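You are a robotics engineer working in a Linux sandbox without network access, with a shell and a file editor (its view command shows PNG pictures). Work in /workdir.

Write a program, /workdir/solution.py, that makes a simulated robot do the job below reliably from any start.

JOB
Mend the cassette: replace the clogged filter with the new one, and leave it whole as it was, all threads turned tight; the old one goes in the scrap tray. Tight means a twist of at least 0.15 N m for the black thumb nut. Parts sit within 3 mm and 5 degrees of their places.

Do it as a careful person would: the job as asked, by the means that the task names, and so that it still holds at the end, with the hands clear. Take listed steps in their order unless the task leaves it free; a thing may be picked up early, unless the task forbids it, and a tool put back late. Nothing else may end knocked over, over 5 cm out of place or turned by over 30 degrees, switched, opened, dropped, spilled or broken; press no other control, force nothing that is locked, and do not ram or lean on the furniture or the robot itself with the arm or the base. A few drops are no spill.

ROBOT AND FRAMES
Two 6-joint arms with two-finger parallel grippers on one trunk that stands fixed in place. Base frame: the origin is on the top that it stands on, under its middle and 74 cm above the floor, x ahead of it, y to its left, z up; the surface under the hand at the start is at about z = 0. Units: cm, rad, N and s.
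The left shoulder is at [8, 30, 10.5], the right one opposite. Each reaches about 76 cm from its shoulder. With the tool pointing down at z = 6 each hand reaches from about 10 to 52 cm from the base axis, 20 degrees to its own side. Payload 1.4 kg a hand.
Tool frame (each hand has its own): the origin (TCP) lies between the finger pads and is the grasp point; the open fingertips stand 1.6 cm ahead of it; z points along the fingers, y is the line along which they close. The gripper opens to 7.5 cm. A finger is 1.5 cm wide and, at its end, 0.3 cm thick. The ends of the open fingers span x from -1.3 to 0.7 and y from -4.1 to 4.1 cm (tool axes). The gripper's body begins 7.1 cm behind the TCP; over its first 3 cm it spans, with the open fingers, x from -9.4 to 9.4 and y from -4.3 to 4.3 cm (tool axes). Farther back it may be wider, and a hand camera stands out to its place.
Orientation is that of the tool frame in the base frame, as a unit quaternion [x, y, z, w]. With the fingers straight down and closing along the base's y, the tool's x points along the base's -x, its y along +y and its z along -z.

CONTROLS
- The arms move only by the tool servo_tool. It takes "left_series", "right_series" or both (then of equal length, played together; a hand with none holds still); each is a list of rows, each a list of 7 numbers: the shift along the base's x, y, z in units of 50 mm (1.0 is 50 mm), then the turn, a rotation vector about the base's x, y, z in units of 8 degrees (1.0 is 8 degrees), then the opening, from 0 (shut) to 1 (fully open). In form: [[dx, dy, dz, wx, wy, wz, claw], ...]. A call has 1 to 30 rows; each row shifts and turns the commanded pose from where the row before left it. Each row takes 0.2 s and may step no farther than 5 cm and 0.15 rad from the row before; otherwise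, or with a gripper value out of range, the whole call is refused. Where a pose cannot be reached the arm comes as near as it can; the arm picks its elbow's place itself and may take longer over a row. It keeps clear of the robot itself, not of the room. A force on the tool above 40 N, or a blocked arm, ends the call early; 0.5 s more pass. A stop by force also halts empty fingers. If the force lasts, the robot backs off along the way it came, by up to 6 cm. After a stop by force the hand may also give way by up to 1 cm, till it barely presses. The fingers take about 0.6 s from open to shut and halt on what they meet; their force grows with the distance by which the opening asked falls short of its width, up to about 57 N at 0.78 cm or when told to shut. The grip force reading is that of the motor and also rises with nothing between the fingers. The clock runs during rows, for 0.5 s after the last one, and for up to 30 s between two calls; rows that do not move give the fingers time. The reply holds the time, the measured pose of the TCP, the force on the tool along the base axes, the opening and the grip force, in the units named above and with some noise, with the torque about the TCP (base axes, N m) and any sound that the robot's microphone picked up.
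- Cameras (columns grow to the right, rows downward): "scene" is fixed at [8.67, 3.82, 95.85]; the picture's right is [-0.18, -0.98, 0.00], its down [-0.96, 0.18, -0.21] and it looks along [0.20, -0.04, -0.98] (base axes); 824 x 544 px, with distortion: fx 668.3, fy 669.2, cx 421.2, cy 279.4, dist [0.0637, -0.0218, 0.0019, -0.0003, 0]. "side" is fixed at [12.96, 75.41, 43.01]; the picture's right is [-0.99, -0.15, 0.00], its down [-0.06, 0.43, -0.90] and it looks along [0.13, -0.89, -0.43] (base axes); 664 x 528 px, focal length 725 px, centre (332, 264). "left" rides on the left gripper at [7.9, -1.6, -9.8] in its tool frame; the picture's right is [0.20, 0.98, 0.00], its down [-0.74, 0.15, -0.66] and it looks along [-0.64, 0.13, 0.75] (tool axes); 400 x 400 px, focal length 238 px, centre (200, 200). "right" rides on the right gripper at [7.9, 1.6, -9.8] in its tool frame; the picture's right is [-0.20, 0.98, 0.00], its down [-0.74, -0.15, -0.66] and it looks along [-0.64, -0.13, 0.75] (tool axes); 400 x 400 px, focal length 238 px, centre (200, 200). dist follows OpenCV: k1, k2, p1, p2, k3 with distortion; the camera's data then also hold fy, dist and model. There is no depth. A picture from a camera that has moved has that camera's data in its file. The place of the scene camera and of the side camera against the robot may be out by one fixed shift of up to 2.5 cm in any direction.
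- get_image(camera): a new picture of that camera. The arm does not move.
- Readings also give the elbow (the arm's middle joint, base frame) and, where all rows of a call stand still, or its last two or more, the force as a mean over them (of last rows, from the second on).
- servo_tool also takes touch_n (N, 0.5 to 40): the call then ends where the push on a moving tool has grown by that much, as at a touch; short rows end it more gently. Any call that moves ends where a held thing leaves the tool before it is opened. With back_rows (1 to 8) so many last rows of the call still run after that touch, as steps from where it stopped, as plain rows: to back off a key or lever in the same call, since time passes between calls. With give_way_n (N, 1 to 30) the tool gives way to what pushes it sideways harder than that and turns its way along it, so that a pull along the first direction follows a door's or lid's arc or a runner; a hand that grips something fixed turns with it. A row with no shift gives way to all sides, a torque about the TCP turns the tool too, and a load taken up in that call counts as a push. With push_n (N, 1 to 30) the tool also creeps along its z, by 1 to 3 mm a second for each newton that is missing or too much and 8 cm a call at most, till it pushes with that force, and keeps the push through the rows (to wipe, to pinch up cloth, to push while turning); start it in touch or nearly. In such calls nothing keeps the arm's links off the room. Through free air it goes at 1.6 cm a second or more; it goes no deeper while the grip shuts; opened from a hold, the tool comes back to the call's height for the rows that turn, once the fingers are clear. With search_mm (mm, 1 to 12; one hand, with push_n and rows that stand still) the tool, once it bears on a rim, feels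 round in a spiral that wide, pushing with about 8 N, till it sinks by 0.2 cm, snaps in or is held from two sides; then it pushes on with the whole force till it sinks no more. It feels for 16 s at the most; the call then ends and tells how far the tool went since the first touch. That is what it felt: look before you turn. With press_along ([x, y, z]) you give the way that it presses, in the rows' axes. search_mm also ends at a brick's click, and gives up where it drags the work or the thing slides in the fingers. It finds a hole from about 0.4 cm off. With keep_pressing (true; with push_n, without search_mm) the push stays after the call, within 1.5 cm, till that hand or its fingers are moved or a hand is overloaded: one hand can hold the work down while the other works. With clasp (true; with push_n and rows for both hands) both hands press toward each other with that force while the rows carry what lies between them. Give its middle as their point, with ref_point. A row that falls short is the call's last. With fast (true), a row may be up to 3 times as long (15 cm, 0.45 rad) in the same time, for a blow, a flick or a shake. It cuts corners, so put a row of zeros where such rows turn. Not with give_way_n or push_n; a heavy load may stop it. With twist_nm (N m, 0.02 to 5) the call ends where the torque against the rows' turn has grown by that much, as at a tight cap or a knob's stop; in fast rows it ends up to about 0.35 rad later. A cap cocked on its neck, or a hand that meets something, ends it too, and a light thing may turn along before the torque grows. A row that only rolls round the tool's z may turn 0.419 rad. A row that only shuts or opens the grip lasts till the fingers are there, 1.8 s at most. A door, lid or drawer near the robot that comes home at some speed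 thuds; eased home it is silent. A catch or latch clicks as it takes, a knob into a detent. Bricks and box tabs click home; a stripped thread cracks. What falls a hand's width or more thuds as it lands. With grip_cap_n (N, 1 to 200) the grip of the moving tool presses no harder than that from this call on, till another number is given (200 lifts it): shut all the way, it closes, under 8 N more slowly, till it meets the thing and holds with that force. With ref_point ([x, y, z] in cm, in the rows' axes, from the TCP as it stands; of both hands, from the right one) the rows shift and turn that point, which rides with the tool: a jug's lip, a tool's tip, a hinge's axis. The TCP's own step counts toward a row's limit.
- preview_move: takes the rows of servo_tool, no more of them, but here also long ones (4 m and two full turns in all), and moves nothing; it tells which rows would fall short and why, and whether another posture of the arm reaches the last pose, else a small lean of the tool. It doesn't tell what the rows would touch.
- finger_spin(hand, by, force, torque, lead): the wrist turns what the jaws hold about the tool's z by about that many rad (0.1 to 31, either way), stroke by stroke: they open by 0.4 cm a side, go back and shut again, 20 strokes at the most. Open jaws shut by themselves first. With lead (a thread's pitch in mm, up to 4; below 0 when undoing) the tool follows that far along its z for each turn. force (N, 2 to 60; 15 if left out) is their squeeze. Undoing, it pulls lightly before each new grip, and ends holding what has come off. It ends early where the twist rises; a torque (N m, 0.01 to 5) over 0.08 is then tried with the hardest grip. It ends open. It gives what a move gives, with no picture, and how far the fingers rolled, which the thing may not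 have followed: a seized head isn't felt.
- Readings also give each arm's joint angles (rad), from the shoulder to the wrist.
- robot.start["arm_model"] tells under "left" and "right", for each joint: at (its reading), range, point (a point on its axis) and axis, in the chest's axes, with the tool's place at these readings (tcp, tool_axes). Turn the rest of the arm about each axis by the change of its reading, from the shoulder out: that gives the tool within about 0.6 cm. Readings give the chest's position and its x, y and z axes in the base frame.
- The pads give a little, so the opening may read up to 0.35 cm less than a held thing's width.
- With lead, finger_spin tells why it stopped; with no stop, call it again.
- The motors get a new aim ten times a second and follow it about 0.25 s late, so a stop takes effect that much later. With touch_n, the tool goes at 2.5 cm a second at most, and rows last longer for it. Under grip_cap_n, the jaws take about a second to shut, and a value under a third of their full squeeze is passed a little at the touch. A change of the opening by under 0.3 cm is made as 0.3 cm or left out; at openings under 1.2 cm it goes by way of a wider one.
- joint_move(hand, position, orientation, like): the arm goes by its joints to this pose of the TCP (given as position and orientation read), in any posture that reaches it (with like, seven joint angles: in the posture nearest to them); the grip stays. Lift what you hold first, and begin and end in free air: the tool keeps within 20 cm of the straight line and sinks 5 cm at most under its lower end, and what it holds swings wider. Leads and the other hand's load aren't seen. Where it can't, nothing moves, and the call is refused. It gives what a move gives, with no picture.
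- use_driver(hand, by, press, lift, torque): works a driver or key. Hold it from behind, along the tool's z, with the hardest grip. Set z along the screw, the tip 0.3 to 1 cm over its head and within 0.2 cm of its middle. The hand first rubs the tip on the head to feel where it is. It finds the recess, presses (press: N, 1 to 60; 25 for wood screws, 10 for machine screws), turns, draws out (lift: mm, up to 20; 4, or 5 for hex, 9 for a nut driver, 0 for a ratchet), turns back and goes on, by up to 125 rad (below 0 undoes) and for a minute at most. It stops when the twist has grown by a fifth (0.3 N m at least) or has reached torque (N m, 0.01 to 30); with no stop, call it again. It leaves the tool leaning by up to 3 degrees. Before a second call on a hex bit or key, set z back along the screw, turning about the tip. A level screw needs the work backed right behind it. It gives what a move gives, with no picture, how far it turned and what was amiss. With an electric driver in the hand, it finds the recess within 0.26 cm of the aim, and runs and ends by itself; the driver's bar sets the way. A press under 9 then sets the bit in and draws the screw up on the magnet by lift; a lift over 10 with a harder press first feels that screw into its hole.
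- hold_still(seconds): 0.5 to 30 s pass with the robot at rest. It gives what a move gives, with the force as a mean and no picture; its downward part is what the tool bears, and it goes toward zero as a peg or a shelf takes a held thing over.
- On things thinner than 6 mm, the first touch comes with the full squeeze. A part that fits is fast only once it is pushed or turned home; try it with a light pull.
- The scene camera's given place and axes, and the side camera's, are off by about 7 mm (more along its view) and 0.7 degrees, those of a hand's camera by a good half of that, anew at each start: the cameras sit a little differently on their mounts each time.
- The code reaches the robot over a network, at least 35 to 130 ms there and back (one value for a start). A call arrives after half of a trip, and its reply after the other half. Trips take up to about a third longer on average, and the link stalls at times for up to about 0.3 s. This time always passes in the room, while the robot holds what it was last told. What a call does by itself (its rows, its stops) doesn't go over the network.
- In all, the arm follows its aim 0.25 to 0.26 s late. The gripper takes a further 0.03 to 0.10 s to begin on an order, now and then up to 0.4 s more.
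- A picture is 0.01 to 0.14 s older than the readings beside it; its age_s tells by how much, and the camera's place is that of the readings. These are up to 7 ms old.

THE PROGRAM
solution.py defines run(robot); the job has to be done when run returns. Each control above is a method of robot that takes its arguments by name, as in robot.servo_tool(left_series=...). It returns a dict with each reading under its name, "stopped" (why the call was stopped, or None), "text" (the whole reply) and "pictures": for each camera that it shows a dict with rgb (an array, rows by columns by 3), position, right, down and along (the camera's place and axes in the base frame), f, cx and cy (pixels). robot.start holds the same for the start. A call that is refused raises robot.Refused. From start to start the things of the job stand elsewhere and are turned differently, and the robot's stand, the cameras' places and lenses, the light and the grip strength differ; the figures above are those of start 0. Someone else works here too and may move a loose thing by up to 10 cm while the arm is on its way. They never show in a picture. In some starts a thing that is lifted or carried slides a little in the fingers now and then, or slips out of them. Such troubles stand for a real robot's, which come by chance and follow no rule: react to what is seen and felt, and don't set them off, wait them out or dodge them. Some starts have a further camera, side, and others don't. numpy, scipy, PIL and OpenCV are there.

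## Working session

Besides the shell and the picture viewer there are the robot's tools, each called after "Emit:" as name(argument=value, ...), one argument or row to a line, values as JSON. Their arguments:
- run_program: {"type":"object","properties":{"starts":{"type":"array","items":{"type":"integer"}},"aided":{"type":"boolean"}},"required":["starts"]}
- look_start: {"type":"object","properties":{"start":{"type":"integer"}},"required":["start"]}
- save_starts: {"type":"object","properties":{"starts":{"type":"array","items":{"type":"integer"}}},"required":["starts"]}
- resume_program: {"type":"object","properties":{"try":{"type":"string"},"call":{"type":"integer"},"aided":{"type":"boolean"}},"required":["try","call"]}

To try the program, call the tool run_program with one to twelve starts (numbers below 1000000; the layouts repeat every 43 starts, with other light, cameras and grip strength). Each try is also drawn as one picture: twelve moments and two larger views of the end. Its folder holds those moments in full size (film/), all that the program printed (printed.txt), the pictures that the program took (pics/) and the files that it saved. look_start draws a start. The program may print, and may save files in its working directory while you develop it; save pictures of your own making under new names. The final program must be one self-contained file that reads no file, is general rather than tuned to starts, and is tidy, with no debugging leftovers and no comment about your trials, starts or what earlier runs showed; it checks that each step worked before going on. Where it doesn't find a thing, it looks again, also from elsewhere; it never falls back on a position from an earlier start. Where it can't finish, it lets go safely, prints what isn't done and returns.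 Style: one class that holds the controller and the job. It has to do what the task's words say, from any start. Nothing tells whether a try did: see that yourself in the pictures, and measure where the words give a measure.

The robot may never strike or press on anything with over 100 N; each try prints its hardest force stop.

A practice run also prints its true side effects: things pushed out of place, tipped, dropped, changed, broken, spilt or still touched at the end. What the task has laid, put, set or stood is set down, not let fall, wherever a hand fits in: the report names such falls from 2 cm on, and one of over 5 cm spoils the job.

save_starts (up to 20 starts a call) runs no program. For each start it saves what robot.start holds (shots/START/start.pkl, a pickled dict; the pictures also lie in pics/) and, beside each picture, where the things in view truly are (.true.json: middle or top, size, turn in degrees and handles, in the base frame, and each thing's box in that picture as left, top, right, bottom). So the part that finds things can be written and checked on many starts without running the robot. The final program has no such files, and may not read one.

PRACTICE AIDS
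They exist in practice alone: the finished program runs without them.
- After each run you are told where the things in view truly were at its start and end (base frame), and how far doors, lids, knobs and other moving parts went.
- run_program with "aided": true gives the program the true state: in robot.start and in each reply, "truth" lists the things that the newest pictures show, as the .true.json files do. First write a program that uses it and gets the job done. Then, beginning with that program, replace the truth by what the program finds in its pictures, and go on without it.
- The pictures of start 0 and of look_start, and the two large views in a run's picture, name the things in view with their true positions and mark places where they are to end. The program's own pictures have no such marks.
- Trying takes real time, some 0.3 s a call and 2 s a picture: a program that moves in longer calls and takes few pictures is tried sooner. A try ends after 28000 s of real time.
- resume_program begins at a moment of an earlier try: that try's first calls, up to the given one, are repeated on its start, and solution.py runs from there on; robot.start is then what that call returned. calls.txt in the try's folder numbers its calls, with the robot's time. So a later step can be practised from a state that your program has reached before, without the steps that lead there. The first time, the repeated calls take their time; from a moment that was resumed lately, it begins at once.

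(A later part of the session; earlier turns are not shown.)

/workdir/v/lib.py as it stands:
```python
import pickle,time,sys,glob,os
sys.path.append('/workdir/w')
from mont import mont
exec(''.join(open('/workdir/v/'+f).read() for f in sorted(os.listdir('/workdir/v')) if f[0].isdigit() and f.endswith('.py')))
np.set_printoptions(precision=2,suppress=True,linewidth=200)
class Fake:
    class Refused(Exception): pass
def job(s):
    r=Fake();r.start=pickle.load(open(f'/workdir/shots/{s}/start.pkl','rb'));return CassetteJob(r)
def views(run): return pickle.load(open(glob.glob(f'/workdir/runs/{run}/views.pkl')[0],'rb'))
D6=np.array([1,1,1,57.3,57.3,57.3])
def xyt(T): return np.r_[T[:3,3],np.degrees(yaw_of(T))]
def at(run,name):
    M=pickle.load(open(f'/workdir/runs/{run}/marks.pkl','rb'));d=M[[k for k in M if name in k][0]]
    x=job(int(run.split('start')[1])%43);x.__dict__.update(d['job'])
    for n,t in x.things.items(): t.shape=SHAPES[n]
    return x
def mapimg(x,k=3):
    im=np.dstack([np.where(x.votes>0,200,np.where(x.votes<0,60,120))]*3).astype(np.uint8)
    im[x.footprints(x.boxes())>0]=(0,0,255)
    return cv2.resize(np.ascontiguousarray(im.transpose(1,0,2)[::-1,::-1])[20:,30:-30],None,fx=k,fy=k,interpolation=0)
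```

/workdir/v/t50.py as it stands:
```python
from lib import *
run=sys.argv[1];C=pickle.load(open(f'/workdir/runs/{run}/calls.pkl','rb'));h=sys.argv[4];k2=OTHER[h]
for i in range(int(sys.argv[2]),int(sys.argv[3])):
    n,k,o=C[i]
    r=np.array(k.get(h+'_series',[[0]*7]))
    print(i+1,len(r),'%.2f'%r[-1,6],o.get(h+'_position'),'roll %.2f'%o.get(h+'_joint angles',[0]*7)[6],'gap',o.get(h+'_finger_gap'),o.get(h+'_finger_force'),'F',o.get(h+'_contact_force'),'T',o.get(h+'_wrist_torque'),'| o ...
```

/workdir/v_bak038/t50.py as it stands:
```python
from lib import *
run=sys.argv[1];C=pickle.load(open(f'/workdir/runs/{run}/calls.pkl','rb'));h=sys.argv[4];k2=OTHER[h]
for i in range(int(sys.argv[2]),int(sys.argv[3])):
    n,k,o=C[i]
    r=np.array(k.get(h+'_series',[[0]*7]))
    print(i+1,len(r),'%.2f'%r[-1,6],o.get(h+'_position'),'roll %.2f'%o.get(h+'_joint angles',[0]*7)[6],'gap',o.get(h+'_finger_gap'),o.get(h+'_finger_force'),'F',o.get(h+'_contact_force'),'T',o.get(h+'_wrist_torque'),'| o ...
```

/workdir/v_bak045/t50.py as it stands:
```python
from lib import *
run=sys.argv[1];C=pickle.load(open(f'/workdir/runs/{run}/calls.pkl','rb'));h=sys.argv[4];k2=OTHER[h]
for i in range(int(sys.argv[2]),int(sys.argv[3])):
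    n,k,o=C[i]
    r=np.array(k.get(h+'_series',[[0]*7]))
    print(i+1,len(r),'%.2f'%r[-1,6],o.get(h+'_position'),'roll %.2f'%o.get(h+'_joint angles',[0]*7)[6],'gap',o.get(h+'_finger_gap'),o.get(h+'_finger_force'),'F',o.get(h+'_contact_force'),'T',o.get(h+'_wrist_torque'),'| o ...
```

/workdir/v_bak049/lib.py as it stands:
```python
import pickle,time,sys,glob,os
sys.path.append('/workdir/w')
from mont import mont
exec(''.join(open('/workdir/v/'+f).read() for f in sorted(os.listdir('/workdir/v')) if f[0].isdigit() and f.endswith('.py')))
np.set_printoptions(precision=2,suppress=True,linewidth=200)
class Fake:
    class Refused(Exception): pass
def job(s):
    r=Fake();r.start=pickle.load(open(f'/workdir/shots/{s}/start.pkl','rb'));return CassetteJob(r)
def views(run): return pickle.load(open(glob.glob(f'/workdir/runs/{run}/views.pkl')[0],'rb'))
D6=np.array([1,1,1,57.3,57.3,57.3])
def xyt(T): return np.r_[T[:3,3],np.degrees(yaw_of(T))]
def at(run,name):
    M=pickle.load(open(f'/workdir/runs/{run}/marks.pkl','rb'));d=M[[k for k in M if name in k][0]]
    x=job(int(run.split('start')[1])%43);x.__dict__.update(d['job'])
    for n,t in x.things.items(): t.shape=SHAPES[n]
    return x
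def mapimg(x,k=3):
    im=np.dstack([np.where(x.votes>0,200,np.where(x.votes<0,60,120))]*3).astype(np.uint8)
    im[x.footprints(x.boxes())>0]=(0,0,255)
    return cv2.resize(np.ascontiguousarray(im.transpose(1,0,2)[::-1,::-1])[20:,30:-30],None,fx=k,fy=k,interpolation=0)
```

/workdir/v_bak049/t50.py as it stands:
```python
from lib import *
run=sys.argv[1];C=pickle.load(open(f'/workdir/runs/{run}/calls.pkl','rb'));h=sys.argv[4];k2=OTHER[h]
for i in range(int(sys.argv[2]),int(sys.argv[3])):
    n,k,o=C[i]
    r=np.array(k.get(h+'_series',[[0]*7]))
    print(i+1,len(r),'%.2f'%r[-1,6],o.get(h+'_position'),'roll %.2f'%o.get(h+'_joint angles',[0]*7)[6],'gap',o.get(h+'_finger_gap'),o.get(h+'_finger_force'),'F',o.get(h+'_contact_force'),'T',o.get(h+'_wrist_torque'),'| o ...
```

```bash
cd /workdir/v; cat 4see.py 5find.py; tail -22 2shape.py; head -24 3arm.py
```

```text
    # ------------------------------------------------------------ seeing

    def hulls(self, hand, load=True):
        """Convex hulls, in the tool frame, of a hand's fingers and its load."""
        arm = self.arms[hand]
        fingers = [(FINGER_HULL + (0, self.reading[hand + "_finger_gap"] / 2, 0)) * (1, side, 1) for side in (-1, 1)]
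        return fingers + ([apply(arm.grasp, corners(arm.held.shape.size))] if load and arm.held else [])

    def blind_spots(self, hand, load=True):
        """The pixels of a hand's camera that the hand itself and its load hide."""
        arm = self.arms[hand]
        hidden = np.ones(arm.lens["rgb"].shape[:2], np.uint8)
        hidden[3:310, 3:-3] = 0
        for hull in self.hulls(hand, load):
            hide(hidden, arm.lens, apply(inverse(arm.camera), hull))
        return hidden

    def photograph(self, hand):
        """A view through a hand's camera. It also measures anew how the hand holds its load."""
        arm, other = self.arms[hand], OTHER[hand]
        picture = self.robot.get_image(camera=hand)["pictures"][hand]
        view = SimpleNamespace(hand=hand, picture=picture, rgb=picture["rgb"], q=arm.q, slack=arm.slack,
                               hidden=self.blind_spots(hand, False) > 0)
        if arm.held:
            self.measure_grasp(view)
        hidden, across = self.blind_spots(hand), inverse(self.eye(hand)) @ self.tool(other)
        for hull in self.hulls(other) + [BODY_HULL]:
            if (apply(across, hull)[:, 2] > 1).all():
                hide(hidden, picture, apply(across, hull))
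        view.hidden = hidden > 0
        return view

    def measure_grasp(self, view):
        """Refines how the hand holds its load, or finds it anew if it has slid or pivoted between the pads."""
        def fitted(deviations, odds, x=0.0, pitch=0.0):
            fit = self.fit(view, arm.held, inverse(camera) @ arm.grasp, axes.T @ np.diag(deviations) ** 2 @ axes,
                           inverse(camera) @ pose((x, 0, 0), (0, pitch, 0)) @ arm.grasp)
            fit.score = fit.share + 2 * fit.clarity - .01 * fit.surprise + odds
            return fit

        arm = self.arms[view.hand]
        camera, axes = inverse(self.tool(view.hand)) @ self.eye(view.hand), np.kron(np.eye(2), arm.grasp[:3, :3])
        if arm.held.shape is NUT:
            fits = [fitted([.3, .03, .015, .005, .005, .001], .12 * (x == 0), x) for x in (0, -.3, .3, -.6, .6)]
        else:
            fits = [fitted([.04, .04, .04, .008, .004, .006], .12)]
            for pitch in (0, -.1, .1):
                fits += [fitted([.05, .08, .3, .015, .1, .015], .03, 0, pitch)]
                fits += [fitted([.4, .08, .3, .015, .1, .015], -.06, x, pitch) for x in (0, -.7, .7)]
        fit = max(fits, key=lambda fit: fit.score)
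        if fit.share > .7:
            arm.grasp = camera @ fit.pose

    def place_of(self, thing, state=None):
        state = self.state if state is None else state
        height, roll, pitch = state[thing.tilt]
        return flat(*state[thing.slot], thing.level + height) @ pose(turn=(roll, pitch, 0))

    def freedom(self, thing):
        """The uncertainty of a thing's height, roll and pitch before it is seen."""
        long = thing.shape.size[0] > 5
        return thing.fallen * np.array([1.5, .12 * long, .12 * long])

    def suppose(self, thing, place, cm, rad):
        """Forgets what was known of a thing's place and takes this one, with its uncertainty."""
        entries, level = np.r_[thing.slot, thing.tilt], flat(*place[:2, 3], yaw_of(place), thing.level)
        self.state[thing.slot] = *place[:2, 3], yaw_of(place)
        self.state[thing.tilt] = difference(inverse(level) @ place, np.eye(4))[2:5] * (self.freedom(thing) > 0)
        self.doubt[entries, :] = self.doubt[:, entries] = 0
        self.doubt[entries, entries] = np.r_[cm, cm, rad, self.freedom(thing)] ** 2

    def anchor(self, thing):
        """Makes a thing's present place the reference for both arms and all other things."""
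        self.doubt -= self.doubt[:, thing.slot] @ np.linalg.solve(self.doubt[thing.slot, thing.slot], self.doubt[thing.slot]) * .999

    def expect(self, view, thing, place=None):
        """The thing's pose in the camera's frame, its slope against the estimate, and its covariance."""
        def relative(state):
            return inverse(self.eye(view.hand, view.q, view.slack, state)) @ (self.place_of(thing, state) if place is None else place)

        guess, slope = relative(self.state), np.zeros((6, len(self.state)))
        for i in np.r_[self.arms[view.hand].errors, thing.slot, thing.tilt]:
            state = self.state.copy()
            state[i] += 1e-4
            slope[:, i] = difference(inverse(guess) @ relative(state), np.eye(4)) / 1e-4
        return guess, slope, slope @ self.doubt @ slope.T + np.diag([.025, .025, .03, .003, .002, .001]) ** 2

    def fit(self, view, thing, guess, spread, start=None, wide=()):
        """Fits a thing to a view. The share of a fit tells how many of the edges in view were found."""
        shape = thing.shape
        scene = shade(view.rgb, shape), view.picture, view.hidden, shape.contrast
        fit = fit_edges(*scene, lambda eye: outline(shape.edges, eye), guess, spread, (*wide, 6, 4, 3, 2, 1.5, 1.5), start)
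        if thing.name == "grille":
            surplus = fit_edges(*scene, lambda eye: outline(NO_SLOT, eye), fit.pose, 1e-9 * np.eye(6), (1.5,))
            fit.share -= .2 * (surplus.matched.reshape(2, -1).sum(1).max() > 3)
        return fit

    def learn(self, fit, guess, slope, spread):
        """Takes a fitted pose into the estimate."""
        gain = self.doubt @ slope.T @ np.linalg.inv(spread)
        self.state += gain @ difference(inverse(guess) @ fit.pose, np.eye(4))
        self.doubt -= gain @ (spread - fit.spread) @ gain.T
        self.doubt = (self.doubt + self.doubt.T) / 2

    def ground(self, view, image, level, xs, ys):
        """An image redrawn from above on a level plane; hidden places are NaN."""
        points = np.dstack([*np.meshgrid(xs, ys), np.full((len(ys), len(xs)), level)])
        seen = apply(inverse(self.eye(view.hand, view.q, view.slack)), points)
        pixels = np.where(seen[..., 2:] > 1, project(view.picture, seen), -9).astype(np.float32)
        image = np.where(view.hidden.reshape(view.hidden.shape + (1,) * (image.ndim - 2)), np.nan, image)
        return cv2.remap(image.astype(np.float32), pixels[..., 0], pixels[..., 1], cv2.INTER_LINEAR,
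                         borderMode=cv2.BORDER_CONSTANT, borderValue=(np.nan,) * 3)

    def candidates(self, view, thing, middle, radius, level):
        """The places on a level, around a point, at which the thing's edges match the picture best."""
        edges, eye = thing.shape.edges, self.eye(view.hand, view.q, view.slack)[:3, 3]
        cell, yaws = (.2, np.arange(0, np.pi, .06)) if thing.shape.size[0] > 5 else (.12, self.state[thing.slot][2:])
        edges = np.nan_to_num(edges[::1 + 2 * (len(edges) // 160)])
        inner, pad = int(radius / cell), int(np.hypot(*thing.shape.size[:2]) / 2 / cell) + 2
        offsets = np.arange(-inner - pad, inner + pad + 1) * cell
        xs, ys = middle[0] + offsets, middle[1] + offsets
        image, slopes = shade(view.rgb, thing.shape), {}
        for z in np.unique(edges[:, 2:4]):
            plan = cv2.GaussianBlur(self.ground(view, image, level + z, xs, ys), (5, 5), .9)
            gy, gx = np.nan_to_num(np.gradient(plan))
            slopes[z] = np.array([gx, gy]) / np.sqrt(gx ** 2 + gy ** 2 + 25)
        size = 2 * inner + 1
        best, best_yaw = np.full((size, size), -1.0), np.zeros((size, size))
        for yaw in yaws:
            turn, answers, score = rotation((0, 0, yaw))[:2, :2], {}, np.zeros((size, size), np.float32)
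            for edge in edges:
                key = tuple(edge[2:])
                if key not in answers:
                    nx, ny = (turn @ edge[4:6]).tolist()
                    facing = (eye[0] - xs) * nx + ((eye[1] - ys) * ny)[:, None] > 0
                    near, far = (-float(edge[6]) * (slopes[z][0] * nx + slopes[z][1] * ny) for z in (edge[3], edge[2]))
                    answers[key] = np.maximum(np.where(facing, near, far), -.3)
                i, j = np.rint(turn @ edge[:2] / cell).astype(int) + pad
                score += answers[key][j:j + size, i:i + size]
            best_yaw[score > best] = yaw
            best = np.maximum(best, score)
        found = []
        for _ in range(4):
            j, i = np.unravel_index(best.argmax(), best.shape)
            found.append(flat(xs[i + pad], ys[j + pad], best_yaw[j, i], level))
            cv2.circle(best, (int(i), int(j)), int(.8 / cell), -2, -1)
        return found

    def spot(self, view, thing, middle, radius):
        """The best fit of a thing around a point, but not onto a like thing that is known there."""
        def fitted(place, start=None):
            guess, _, spread = self.expect(view, thing, place)
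            spread = spread + np.diag([1, 1, *self.freedom(thing), .07]) ** 2
            fit = self.fit(view, thing, guess, spread, start, (12, 8) * (thing.fallen and start is None))
            fit.place, fit.score = eye @ fit.pose, fit.share ** 2 * fit.matched.mean() ** .5
            return fit

        eye, yaw = self.eye(view.hand, view.q, view.slack), self.state[thing.slot][2]
        others = [self.state[other.slot][:2] for other in self.loose if other is not thing and other.shape is thing.shape]
        others += [self.stud(hand) for hand in HANDS if thing.shape is NUT and self.undone[hand] is not None]
        levels = (0, 1.5, 3, 4.5) if thing.fallen else (thing.level,)
        tilts = [(0, 0), (0, -.15), (0, .15), (-.6, 0), (.6, 0)] if self.freedom(thing)[2] else [(0, 0)]
        fits = [fitted(place @ flat(0, 0, np.pi * (np.cos(yaw_of(place) - yaw) < 0)) @ pose(turn=(*tilt, 0)))
                for level in levels for place in self.candidates(view, thing, middle, radius, level) for tilt in tilts
                if all(np.linalg.norm(place[:2, 3] - other) > 2 for other in others)]
        best = max(fits, key=lambda fit: fit.score, default=None)
        if best and thing.name == "grille" and best.share > .45:
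            place = best.place if thing.fallen else flat(*best.place[:2, 3], yaw_of(best.place), thing.level)
            shifts = [pose((slots * SLOT, 0, 0)) for slots in (-4, -3, -2, -1, 1, 2, 3, 4)]
            best = max([best, *(fitted(place @ shift, best.pose @ shift) for shift in shifts)],
                       key=lambda fit: fit.share + .05 * fit.matched.mean() - .012 * np.linalg.norm(fit.place[:2, 3] - middle))
        return best

    def recognise(self, view, thing):
        """Finds a thing in a view and learns from it. Returns how far from its supposed place it was, or None."""
        def convincing(fit, share=.84, shown=.2):
            return fit and fit.share > share and fit.shown.mean() > shown and fit.surprise < 30

        before = self.place_of(thing)
        guess, slope, spread = self.expect(view, thing)
        fit = self.fit(view, thing, guess, spread)
        if not convincing(fit, .93) or np.trace(spread[:2, :2]) > .3:
            found = self.spot(view, thing, before[:2, 3], 12)
            fits = [fit] + ([self.fit(view, thing, guess, spread, found.pose)] if found else [])
            fit = max(fits, key=lambda fit: fit.share * (fit.shown.mean() > .2) - .003 * fit.surprise)
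            if convincing(found, max(.84, convincing(fit) * (fit.share + .06)), .45):
                off, errors = np.linalg.norm((found.place - before)[:3, 3]), np.r_[self.arms[view.hand].errors]
                if off < 4.5:  # then the arm's model may be at fault as well
                    self.doubt[errors, errors] += np.r_[off / 4, off / 4, .15 * ERROR_SPREAD[2:]] ** 2
                self.suppose(thing, found.place, 3, .3)
                guess, slope, spread = self.expect(view, thing)
                fit = found
            elif not convincing(fit):
                return None
        spread = spread + np.diag(max(5 * (.92 - fit.share), thing.shape.vague) * np.repeat((1, .05), 3)) ** 2
        self.learn(self.fit(view, thing, guess, spread, fit.pose), guess, slope, spread)
        change = difference(self.place_of(thing), before)
        return np.linalg.norm(change[:3]) + np.linalg.norm(change[3:]) * (thing.shape.size[0] - thing.shape.size[1]) / 2

    def see(self, hand, thing):
        return self.recognise(self.photograph(hand), thing)

    def viewpoints(self, hand, place, size):
        """Yields poses of the tool from which its camera shows a thing of this size well, the best first."""
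        arm = self.arms[hand]
        points = apply(place, np.mgrid[-1:1:9j, -1:1:3j, 1:2].reshape(3, -1).T * (size[0] / 2 + .7, size[1] / 2 + .7, size[2]))
        hidden, heading, options = cv2.dilate(self.blind_spots(hand), np.ones((9, 9))), yaw_of(-self.tool(hand)), []
        heights = [(CARRY, 0)] if arm.held else [(CARRY + .7, 0), (13, 0), (16, 0), (16, .2)]
        for turn, (z, lean), back, aside in product(np.arange(12) * np.pi / 6 + yaw_of(place), heights,
                                                    (-3, 0, 3, 6, 10, 15), (-6, 0, 6)):
            goal = self.aloft(hand, self.leaning(hand, down(*place[:2, 3], z, turn) @ pose((back, aside, 0)), lean))
            if 12 < goal[0, 3] < (36 if arm.held else 41) and abs(self.roll_for(hand, goal)) < 1.9:
                seen = apply(inverse(goal @ arm.camera), points)
                cells = np.clip(project(arm.lens, seen), 0, len(hidden) - 1).astype(int)
                unseen = hidden[cells[:, 1], cells[:, 0]].mean()
                if unseen < .5:
                    options.append((unseen + np.linalg.norm(seen, axis=1).mean() / 60
                                    + .03 * abs(wrap(turn - heading)) + .2 * lean, goal))
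        for _, goal in sorted(options, key=lambda option: option[0])[:400]:
            if self.room(hand, goal, self.hulls(hand)[2:]) > .05:
                yield goal

    def locate(self, hand, thing, looks=1):
        """Looks at a thing from so many sides. Returns whether it was seen."""
        sides, seen = [], 0
        for _ in range(looks + 2):
            goal = next((goal for goal in self.viewpoints(hand, self.place_of(thing), thing.shape.size)
                         if all(abs(wrap(yaw_of(goal) - side)) > .7 for side in sides)), None)
            if goal is None or seen >= looks:
                break
            sides.append(yaw_of(goal))
            self.travel(hand, goal)
            off = self.see(hand, thing)
            if off is not None:
                sides, seen = ([], .5) if off > 4 else (sides, int(seen) + 1)
        return seen > 0

    def survey(self):
        """Yields views of all the table that the empty hands can reach, the middle first."""
        for hand in sorted(HANDS, key=lambda hand: self.arms[hand].resting):
            arm = self.arms[hand]
            for bearing, far, roll in ((-.55, 1, 0), (-1.1, 1, 0), (-1.1, 0, 0), (-.5, 0, 0), (0, 0, .1), (0, 0, 1.2),
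                                       (0, 1, 1.2), (0, 1, 0), (.6, 1, 0)):
                radius, z, lean = (31, 17, .12) if far else (18, 16, 0)
                upright = flat(*arm.points[0, :2], bearing * SIDE[hand]) @ down(radius, 0, z, roll * SIDE[hand])
                goal = next((goal for goal in (self.leaning(hand, upright, angle) for angle in np.arange(lean, .45, .04))
                             if self.room(hand, goal) > .02), None)
                if goal is not None and not arm.held:
                    self.travel(hand, goal)
                    yield self.photograph(hand)

    def nearer_hands(self, thing):
        return sorted(HANDS, key=lambda hand: -SIDE[hand] * self.state[thing.slot][1])

    def search(self, thing, views):
        """Searches views for a thing and has a closer look at the likeliest places. Returns whether it was found."""
        def verify(fit):
            self.suppose(thing, fit.place, 2, .1)
            return any(self.locate(hand, thing, 1 + thing.fallen) for hand in self.nearer_hands(thing))

        hints = []
        for view in views:
            eye = self.eye(view.hand, view.q, view.slack)
            fit = self.spot(view, thing, eye[:2, 3] + 17 * eye[:2, 2], 19)
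            if fit and fit.share > .93 and fit.score > .65:
                if verify(fit):
                    return True
            elif fit:
                hints.append(fit)
        return any(verify(fit) for fit in sorted(hints, key=lambda fit: -fit.score)[:3])

    def find(self, thing, hand=None):
        """Looks for a thing where it was last, and failing that all over the table."""
        hands = sorted(self.nearer_hands(thing), key=lambda other: other != hand)
        if not (any(self.locate(other, thing, 1 + thing.fallen) for other in hands) or self.search(thing, self.survey())):
            raise Trouble(f"the {thing.name} cannot be found")
            np.c_[edges[:, 4:6] * edges[:, 6:], 0 * heights])


def camera_on_hand(picture, hand):
    """Measures where a hand's camera sits in the tool frame, from a picture of the open fingers."""
    blue = picture["rgb"][:, ::SIDE[hand], 2].astype(np.float32)
    points, tangents = [], []
    for line in FINGER_LINES:
        for t in np.linspace(0, 1, int(line[7])):
            points.append(line[:3] * (1 - t) + line[3:6] * t + (0, 3.75 * line[6], 0))
            tangents.append((line[3:6] - line[:3]) / np.linalg.norm(line[3:6] - line[:3]))
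    points, tangents = apply(inverse(LEFT_CAMERA), points), np.array(tangents) @ LEFT_CAMERA[:3, :3]
    outward = np.cross(points, tangents)
    normals = outward[:, :2] / np.linalg.norm(outward[:, :2], axis=1)[:, None]
    rise = np.dstack(np.gradient(cv2.GaussianBlur(np.log(blue + 10), (0, 0), 1.5))[::-1])
    shifts = np.mgrid[-.8:.81:.08, -.8:.81:.08, -1.5:1.51:.15].reshape(3, -1).T
    cells = np.clip(np.rint(project(picture, points + shifts[:, None])), 0, len(blue) - 1).astype(int)
    scores = np.clip(-(rise[cells[..., 1], cells[..., 0]] * normals).sum(2), -.03, .08).sum(1)
    fit = fit_edges(blue, picture, np.zeros(blue.shape, bool), 20, lambda eye: (points, tangents, outward),
                    pose(shifts[scores.argmax()]), np.diag([.3, .3, .5, .0045, .0045, .0045]) ** 2, (4, 3, 2, 1.5, 1.5))
    camera = LEFT_CAMERA @ inverse(fit.pose)
    return np.diag([1, SIDE[hand], 1, 1]) @ camera @ np.diag([SIDE[hand], 1, 1, 1]), fit.share


class CassetteJob:
    def __init__(self, robot):
        self.robot = robot
        self.reading = robot.start
        self.arms = {hand: self.new_arm(hand, i) for i, hand in enumerate(HANDS)}
        self.things = {name: SimpleNamespace(name=name, shape=shape, level=0.0, fallen=False, tried=[],
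                                             slot=slice(at, at + 3), tilt=slice(at + 3, at + 6))
                       for at, (name, shape) in zip(count(2 * ERRORS, 6), SHAPES.items())}
        self.stack = [self.things[name] for name in ("frame", "clogged filter", "screen", "grille")]
        for thing in self.stack:
            thing.level = SEATS[thing.name]
        self.undone = dict.fromkeys(HANDS, 0.0)  # how far each nut has been unscrewed; None while it is off
        self.home = self.bench = None  # x, y and yaw at which the cassette belongs, and at which it is worked on
        self.loose = []  # the things known to lie about on their own
        self.lost = None  # a thing that has been dropped and not yet seen again
        self.votes = np.zeros((len(MAP_Y), len(MAP_X)))  # above 0 where the table is bare but for those
        # One estimate holds the errors of both arms and, of every thing, x, y and yaw (its slot) and
        # the height, roll and pitch by which it is off its level if it has fallen (its tilt).
        self.state = np.r_[ERROR_MEAN, ERROR_MEAN, np.zeros(6 * len(SHAPES))]
        self.doubt = np.diag(np.r_[ERROR_SPREAD, ERROR_SPREAD, np.zeros(6 * len(SHAPES))] ** 2)
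        self.take_reading(robot.start)
```

```bash
cd /workdir/v; cat dev.py x11.py x14.py x22.py mk.sh sm.sh ed.py t15.py
```

```text
import pickle, time
np.set_printoptions(precision=2,suppress=True,linewidth=200)
_out=open('dbg.txt','a')
def dbg(*a):
    _out.write(' '.join(('%.2f'%v if isinstance(v,(float,np.floating)) else str(v)) for v in a)+'\n');_out.flush()
print=lambda *a: dbg('PRINT',*a)
D6=np.array([1,1,1,57.3,57.3,57.3])
def xyt(T): return np.r_[T[:3,3],np.degrees(yaw_of(T))]
class Spy:
    def __init__(s,r): s.r=r;s.start=r.start;s.log=[];s.Refused=r.Refused;s.truth={};s.note(r.start);s.n=0
    def note(s,o):
        for t in o.get('truth',[]):
            if 'centre' in t and 'nut' not in t['name']: s.truth[t['name']]=t
        nuts=[t for t in o.get('truth',[]) if 'nut' in t['name']]
        if nuts: s.truth['nuts']=nuts
    def __getattr__(s,n):
        def f(**k):
            o=getattr(s.r,n)(**k);s.log.append((n,'',k,o));s.note(o);s.n+=1
            odd={a:b for a,b in o.items() if n=='servo_tool' and (a=='stopped' and b or 'sound' in a or 'heard' in a or 'reach' in a or 'leant' in a)}
            if odd: dbg('   !!',s.n,o['time_s'],odd)
            return o
        return f
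def fmt(a):
    if isinstance(a,SimpleNamespace): return getattr(a,'name',None) or (a.hand+' '+str(xyt(a.grip)) if hasattr(a,'grip') else 'view')
    if isinstance(a,np.ndarray): return str(xyt(a) if a.shape==(4,4) else a)
    if isinstance(a,(float,np.floating)): return '%.2f'%a
    return str(a) if isinstance(a,(str,int,bool,np.bool_)) or a is None else '..'
class Dev(CassetteJob):
    def __init__(s,robot):
        s.views=[];s.spy=Spy(robot);s.depth=0
        if RESUME is None: CassetteJob.__init__(s,s.spy)
        else:
            import glob
            d=pickle.load(open(glob.glob(f'/workdir/runs/{RESUME[0]}/marks.pkl')[0],'rb'))[RESUME[1]]
            s.__dict__.update(d['job']);s.robot=s.spy;s.spy.n=d['n'];s.depth=0
            for n,t in s.things.items(): t.shape=SHAPES[n]
        s.marks={}
    def mark(s,name):
        d={k:v for k,v in s.__dict__.items() if k not in('robot','spy','views','marks')}
        for t in s.things.values(): t.shape=None
        s.marks[name]=dict(job=pickle.loads(pickle.dumps(d)),n=s.spy.n);dbg('MARK',name,'call',s.spy.n,'t',s.reading['time_s'],'cpu',time.process_time(),time.strftime('%H:%M:%S'))
        for n,t in s.things.items(): t.shape=SHAPES[n]
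    def photograph(s,h):
        g=s.arms[h].grasp if s.arms[h].held else None
        v=CassetteJob.photograph(s,h)
        if g is not None: dbg(' '*s.depth+'  grasp',len(s.views),difference(inverse(g)@s.arms[h].grasp,np.eye(4))*D6)
        s.views.append(dict(n=s.spy.n,hand=h,picture=v.picture,hidden=v.hidden,gap=s.reading[h+'_finger_gap'],eye=s.eye(h),tool=s.tool(h),q=v.q,slack=v.slack,state=s.state.copy(),truth=dict(s.spy.truth),grasp=s.arms[h].grasp,held=s.arms[h].held and s.arms[h].held.name,levels={n:t.level for n,t in s.things.items()}))
        return v
    def learn(s,fit,guess,slope,spread):
        dbg(' '*s.depth+'  learn',len(s.views)-1,'shown',fit.shown.mean(),'share',fit.share,'u %.0f'%fit.surprise,difference(inverse(guess)@fit.pose,np.eye(4))*D6)
        CassetteJob.learn(s,fit,guess,slope,spread)
    def twist(s,h):
        if s.undone[h]<6: s.show(h,fmt(s.undone[h]))
        return CassetteJob.twist(s,h)
    def show(s,h,tag=''):
        o=s.reading;T=s.tool(h)
        dbg(' '*s.depth,tag,'t',o['time_s'],T[:3,3],'tilt',np.degrees(T[:2,2]),'head %.1f'%np.degrees(yaw_of(-T)),'F',np.array(o[h+'_contact_force']),'T',np.array(o[h+'_wrist_torque']),'gap',o[h+'_finger_gap'],o[h+'_finger_force'])
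    def tr(s,*names):
        T=s.spy.truth
        dbg('    truth',[(t['name'][:5],*t['centre'],t['yaw'],t['tilt']) for n in names for k in T if n in k for t in (T[k] if k=='nuts' else [T[k]])])
    def save(s):
        pickle.dump(s.marks,open('marks.pkl','wb'));pickle.dump(s.views,open('views.pkl','wb'))
        pickle.dump([(n,k,{a:b for a,b in o.items() if a not in('pictures','text','truth')}) for n,_,k,o in s.spy.log],open('calls.pkl','wb'))
def traced(name,enter):
    def f(s,*a,**k):
        head=' '*s.depth+name+' '+' '.join(map(fmt,a))
        if enter: dbg(head,'@',s.spy.n,s.reading['time_s'])
        s.depth+=1
        try: r=getattr(CassetteJob,name)(s,*a,**k)
        finally: s.depth-=1
        if not enter: dbg(head,'->',fmt(r) if not isinstance(r,list) else np.array(r))
        return r
    setattr(Dev,name,f)
for n in 'drag_clear search find locate take grasp set_down park guide_home build_in discard shift_cassette clamp unscrew screw_on stir feel_nut start_nut tighten'.split(): traced(n,True)
for n in 'came_along in_tray recognise settle descend sunk parking_place work_place stroke_range'.split(): traced(n,False)
def run(robot):
    x=Dev(robot)
    try: exp(x)
    except Exception:
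        import traceback;dbg(traceback.format_exc())
    finally: x.save()
RESUME=None
def exp(x):
    for name,step,*a in x.steps():
        x.persist(step,*a);x.tr('frame','screen','grille','nut','filter');x.mark(name);x.save()
    x.stand_back()
    dbg('ALL DONE')
RESUME=None
import os
_rng=np.random.default_rng(int(os.getcwd().split('start')[-1].split('_')[0])+1000*int(os.getcwd().split('/')[-1][:3]))
_names=['left nut','right nut','grille','screen','clogged filter','new filter','grille','screen']
DROPS={n:float(_rng.uniform(0,22 if 'filter' in n else 50)) for n in _rng.choice(_names,3,replace=False)}
def _move(s,h,goal,step=2.5):
    arm=s.arms[h];n=arm.held and arm.held.name
    if n in DROPS:
        path=s.line(h,goal,step);T=.2*len(path)+.6
        if DROPS[n]<T:
            k=int(DROPS.pop(n)/T*len(path))
            if k>0: s.follow(h,path[:k])
            dbg('PRINT DROP',n,xyt(s.tool(h)@arm.grasp));s.set_gap(h,7.5);s.tr(n.split()[-1] if 'nut' in n else n);s.set_gap(h,0)
        DROPS[n]-=T*2
    CassetteJob.move(s,h,goal,step)
Dev.move=_move
def exp(x):
    dbg(DROPS)
    for name,step,*a in x.steps():
        x.persist(step,*a);x.tr('frame','screen','grille','nut','filter');x.mark(name);x.save()
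    x.stand_back()
    dbg('ALL DONE')
import os
S=int(os.getcwd().split('start')[-1])
RESUME=(f'049_start{S}','take off the grille')
def exp(x):
    x.take_reading(x.robot.start)
    for h,a in x.arms.items(): a.lag=np.zeros(6);a.gap=7.5;a.held=None;a.resting=False
    sc=x.stack.pop();x.suppose(x.stack[-1],flat(*x.state[sc.slot]),.3,.02)
    x.note_fall(sc,flat(*{106:(24,-1,-1.75),111:(22,-3,-1.25)}[S]))
    _d=Dev.drag_clear
    def d(s,t):
        dbg('plan_drag',[fmt(v) for v in s.plan_drag(t)],s.state[t.tilt]);s.tr('frame','screen','grille');_d(s,t);s.tr('frame','screen','grille')
    Dev.drag_clear=d
    for name,step,*a in x.steps()[5:6]:
        x.persist(step,*a);x.tr('frame','screen','grille');x.mark(name);x.save()
    dbg('ALL DONE')
#!/bin/bash
cd /workdir/v; cat [0-9]*.py dev.py x0.py $1 > ../solution.py; python3 -m py_compile ../solution.py
#!/bin/bash
for d in $(ls -d /workdir/runs/$1_start* | sort -t t -k3 -n); do echo "== $(basename $d) last: $(grep MARK $d/dbg.txt | tail -1 | cut -c6-70)"; grep -E "PRINT|Error|Trouble:|ALL DONE" $d/dbg.txt | sed 's/PRINT Trying again: //; s/the commanded pose.*//' | cut -c1-${2:-130} | uniq -c | head -${3:-9}; done
def sub(f,a,b):
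    s=open('/workdir/v/'+f).read();assert s.count(a)==1,(f,s.count(a),a);open('/workdir/v/'+f,'w').write(s.replace(a,b))
def cut(f,a,b,new):
    s=open('/workdir/v/'+f).read();i=s.index(a);j=len(s) if b is None else s.index(b,i);open('/workdir/v/'+f,'w').write(s[:i]+new+s[j:])
from t12 import *
import lay
def setup(s):
    x=job(s);T=truth(s);x.votes[:]=0
    x.votes[np.ix_((MAP_Y>(-47 if s!=23 else -75)),(MAP_X<44))]=1;x.arms['right'].bound=47
    if s==19: T['scrap tray']=dict(centre=[23.6,-22.6,1],yaw=-157)
    if s==26: T['scrap tray']=views('029_start26')[-1]['truth']['scrap tray']
    x.arms['left'].bound=56
    if s==23: x.arms['right'].bound=72;T['scrap tray']=dict(centre=[34.5,-57.5,1],yaw=60,size=[10,21.5,2.8])
    X,Y=np.meshgrid(MAP_X,MAP_Y);x.votes[np.hypot(X,Y)<6.5]=0
    for y in(30,-30): x.votes[(abs(X-6)<4)&(abs(Y-y)<10)]=0
    for n,t in T.items():
        if n=='nuts' or n in('carbon pad','dust screen','grille','clogged filter','cassette frame','new filter','scrap tray'): continue
        x.votes[x.footprints([apply(flat(*t['centre'][:2],np.radians(t['yaw'])),corners(t['size']))])>0]=0
    for n,tn in(('grille','grille'),('new filter','new filter'),('tray','scrap tray')):
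        if tn not in T: print('missing',s,tn);continue
        t=T[tn];x.suppose(x.things[n],flat(*t['centre'][:2],np.radians(t['yaw']+(90 if n=='tray' else 0))),.1,.01)
        if n!='grille': x.loose.append(x.things[n])
    return x
def draw(x,im,box,col,th=-1):
    P=cv2.convexHull(np.rint(np.c_[box[:,0]/CELL,(box[:,1]+85)/CELL]).astype('i'))
    cv2.fillConvexPoly(im,P,col) if th<0 else cv2.polylines(im,[P],True,col,th)
def gr(r): return 'NONE' if r is None else '%s%.0f/%.0f'%(r.hand[0]+'%.0f:'%np.hypot(*((r.target@r.grip)[:2,3]-(6,30*SIDE[r.hand]))),abs(r.grip[0,3]),100*np.arccos(min(1,-r.grip[2,2])))
def one(s):
    t0=time.time();x=setup(s);th=x.things;g=th['grille'];im=np.dstack([(x.votes>0)*90]*3).astype('u1');o=[]
    for b,c in zip(x.boxes(),[(0,255,0),(0,120,255)][:len(x.loose)]+[(150,150,150)]): draw(x,im,b,c)
    try:
        h0=x.state[g.slot].copy();w=x.work_place();d=np.linalg.norm(w[:2]-h0[:2])
        o.append('mv %.0f to %s'%(d,(w*[1,1,57.3]).round())+(' '+gr(x.plan(g,[flat(*w,3.5)],depth=.3)) if d else ''))
        x.state[g.slot]=w;draw(x,im,x.boxes()[-1],(255,255,255));r=[]
        for h in HANDS:
            k=OTHER[h];x.arms[k].q=x.joints_for(k,x.at_stud(k,x.across(k,.5)));x.arms[k].clamping=True
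            a=x.across(h);rolls=np.arange(-2.1,2.11,.1);ok=np.array([x.room(h,x.at_stud(h,q))>.05 for q in rolls]+[False]);i=np.abs(rolls-a).argmin();lo=hi=i
            while ok[lo-1]: lo-=1
            while ok[hi+1]: hi+=1
            r.append('%.1f'%(rolls[hi]-rolls[lo]));x.arms[k].clamping=False
        o.append('str '+'/'.join(r))
        for h in HANDS:
            n=th[h+' nut'];n.level=4.3;x.suppose(n,flat(*x.stud(h),0),.1,.1);p=x.parking_place(n,[h],kept=x.room_for_layers());x.lay(n,p);draw(x,im,x.boxes()[-2],(0,0,255))
        P={}
        for n in('grille','screen'):
            t=th[n];x.state[x.stack[-2].slot]=w;p=x.parking_place(t,least=2.4 if n=='screen' else 1.2)
            if p is None and n=='grille': raise Trouble('NO ROOM')
            if p is None: p=raised(x.place_of(g),.8);o.append('STACK')
            o.append('%s %.1f %s'%(n[0],x.margins([[*p[:2,3],yaw_of(p)]],t.shape.size)[0],gr(x.plan(t,[p]))));x.stack.pop();x.lay(t,p);draw(x,im,x.boxes()[-2],(255,200,0))
        for n,tg in(('clogged filter',[raised(x.place_of(th['tray']),.4)@flat(0,0,a) for a in(0,np.pi)]),('new filter',[flat(*w,1.1)@flat(0,0,a) for a in(0,np.pi)])):
            t=th[n];p=x.plan(t,tg);o.append(n[:3]+' '+(gr(p) if p else 'via %s'%fmt(x.parking_place(t,onward=tg))))
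            if n[0]=='c': x.state[x.stack[0].slot]=w;x.stack.pop()
        for n in('screen','grille'): o.append(n[0]+' '+gr(x.plan(th[n],[flat(*w,SEATS[n])])))
    except Trouble as e: o.append(str(e))
    return '%d %.0fs '%(s,time.time()-t0)+' | '.join(o),im.transpose(1,0,2)[::-1,::-1][15:,70:300 if s==23 else 270].copy()
def fmt(p): return None if p is None else xyt(p)[[0,1,3]].round()
if __name__=='__main__':
    from multiprocessing import Pool
    R=Pool(2).map(one,range(43) if len(sys.argv)<2 else list(map(int,sys.argv[1:])))
    print('\n'.join(r[0] for r in R));mont([r[1] for r in R],'m0.png',7,1,list(range(43)))
```

```bash
cd /workdir/runs; ls -d 051*; grep -E "PRINT|!!|plan_drag|parking_place|truth|^ ?(park|take|set_down|drag)" 051*/dbg.txt | cut -c1-230 | head -70
```

```text
051_start106
park screen @ 338 707.50
 parking_place screen .. .. 2.40 .. -> None
 take screen .. @ 338 707.50
   parking_place screen .. .. 1.20 .. -> [ 38.   -15.     0.   -97.86]
PRINT Trying again: something is in the way of the right hand.
park screen @ 349 726.20
 parking_place screen .. .. 2.40 .. -> None
 take screen .. @ 349 726.20
plan_drag ['left', '[ 25.64  -1.43   2.39 171.87]', '[5.69 4.24 0.  ]'] [0.04 0.01 0.  ]
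    truth [('casse', 18.4, -0.7, 2.8, -100.0, 0), ('dust ', 24.7, -1.3, 0.4, -98.0, 0), ('grill', 30.2, -6.9, 0.4, -101.0, 0)]
    truth [('casse', 18.4, -0.7, 2.8, -100.0, 0), ('dust ', 27.6, 1.4, 0.4, -106.0, 0), ('grill', 31.6, -7.1, 0.4, -106.0, 0)]
   parking_place screen .. .. 1.20 .. -> [  15.     14.      0.   -118.23]
   !! 404 837.90 {'left hand out of reach, approached as far as the arm can': "row 10 (row 10: the arm would meet the robot's body; short by 0.4 cm and 0.105 rad)"}
PRINT Trying again: the left hand did not arrive (it lags behind).
park screen @ 404 837.90
 parking_place screen .. .. 2.40 .. -> None
 take screen .. @ 404 837.90
   parking_place screen .. .. 1.20 .. -> [  14.     14.      0.   -118.15]
   !! 406 842.90 {'left hand out of reach, approached as far as the arm can': "row 1 (row 1: the arm would meet the robot's body; short by 0.5 cm and 0.105 rad)"}
PRINT Trying again: the left hand did not arrive (it lags behind).
park screen @ 406 842.90
 parking_place screen .. .. 2.40 .. -> None
 take screen .. @ 406 842.90
plan_drag ['left', '[ 13.12  10.52   2.35 151.85]', '[-4.41  2.36  0.  ]'] [0. 0. 0.]
    truth [('casse', 18.4, -0.7, 2.8, -100.0, 0), ('dust ', 13.9, 14.1, 0.4, -118.0, 0), ('grill', 31.6, -7.1, 0.4, -106.0, 0)]
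    truth [('casse', 18.4, -0.7, 2.8, -100.0, 0), ('dust ', 10.6, 15.5, 0.4, -119.0, 0), ('grill', 31.6, -7.1, 0.4, -106.0, 0)]
   parking_place screen .. .. 1.20 .. -> [  14.     14.      0.   -119.56]
   !! 431 890.20 {'left hand out of reach, approached as far as the arm can': "row 2 (row 2: the arm would meet the robot's body; short by 0.4 cm and 0.052 rad)"}
   !! 432 891.20 {'left hand out of reach, approached as far as the arm can': "row 2 (row 2: the arm would meet the robot's body; short by 0.3 cm and 0.052 rad)"}
   !! 434 894.40 {'left hand out of reach, approached as far as the arm can': "row 2 (row 2: the arm would meet the robot's body; short by 0.4 cm and 0.035 rad)"}
PRINT Trying again: the left hand did not get its grip.
park screen @ 438 899.90
 parking_place screen .. .. 2.40 .. -> None
 take screen .. @ 438 899.90
plan_drag ['left', '[ 11.67  15.45   2.33 150.54]', '[ 4.37 -2.47  0.  ]'] [-0.02  0.01 -0.  ]
    truth [('casse', 18.4, -0.7, 2.8, -100.0, 0), ('dust ', 10.6, 15.5, 0.4, -119.0, 0), ('grill', 31.6, -7.1, 0.4, -106.0, 0)]
    truth [('casse', 18.4, -0.7, 2.8, -100.0, 0), ('dust ', 13.9, 13.5, 0.4, -118.0, 0), ('grill', 31.6, -7.1, 0.4, -106.0, 0)]
   parking_place screen .. .. 1.20 .. -> [  14.     14.      0.   -118.66]
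 set_down left [32.52 -7.31  0.8  73.63] @ 503 1031.50
    truth [('casse', 18.4, -0.7, 2.8, -100.0, 0), ('dust ', 31.7, -6.9, 1.2, 74.0, 0), ('grill', 31.6, -7.1, 0.4, -106.0, 0)]
```

```bash
cd /workdir/runs; grep -H '!!' 045*/dbg.txt 049*/dbg.txt 050*/dbg.txt | grep -v "torque grew\|left the tool" | cut -c1-220 | head -30; cd ../v; python3 t50.py 051_start106 400 406 left | cut -c1-220
```

```text
045_start89/dbg.txt:   !! 686 1416.00 {'right hand out of reach, approached as far as the arm can': "row 1 (row 1: the arm can't take that pose from this posture; short by 0.0 cm and 0.07 rad)"}
045_start96/dbg.txt:   !! 582 1144.40 {'left hand out of reach, approached as far as the arm can': "row 1 (row 1: the arm can't take that pose from this posture; short by 0.0 cm and 0.087 rad)"}
045_start96/dbg.txt:   !! 712 1404.80 {'right hand out of reach, approached as far as the arm can': "row 1 (row 1: the arm can't take that pose from this posture; short by 0.0 cm and 0.087 rad)"}
045_start97/dbg.txt:   !! 658 1301.60 {'right hand out of reach, approached as far as the arm can': "row 1 (row 1: the arm can't take that pose from this posture; short by 0.0 cm and 0.07 rad)"}
049_start100/dbg.txt:   !! 590 1216.60 {'left hand out of reach, approached as far as the arm can': "row 1 (row 1: the arm can't take that pose from this posture; short by 0.0 cm and 0.07 rad)"}
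049_start105/dbg.txt:   !! 642 1305.80 {'left hand out of reach, approached as far as the arm can': "row 1 (row 1: the arm can't take that pose from this posture; short by 0.0 cm and 0.087 rad)"}Traceback (most recent call last):
  File "/workdir/v/t50.py", line 4, in <module>
    n,k,o=C[i]
          ~^^^
IndexError: list index out of range
```

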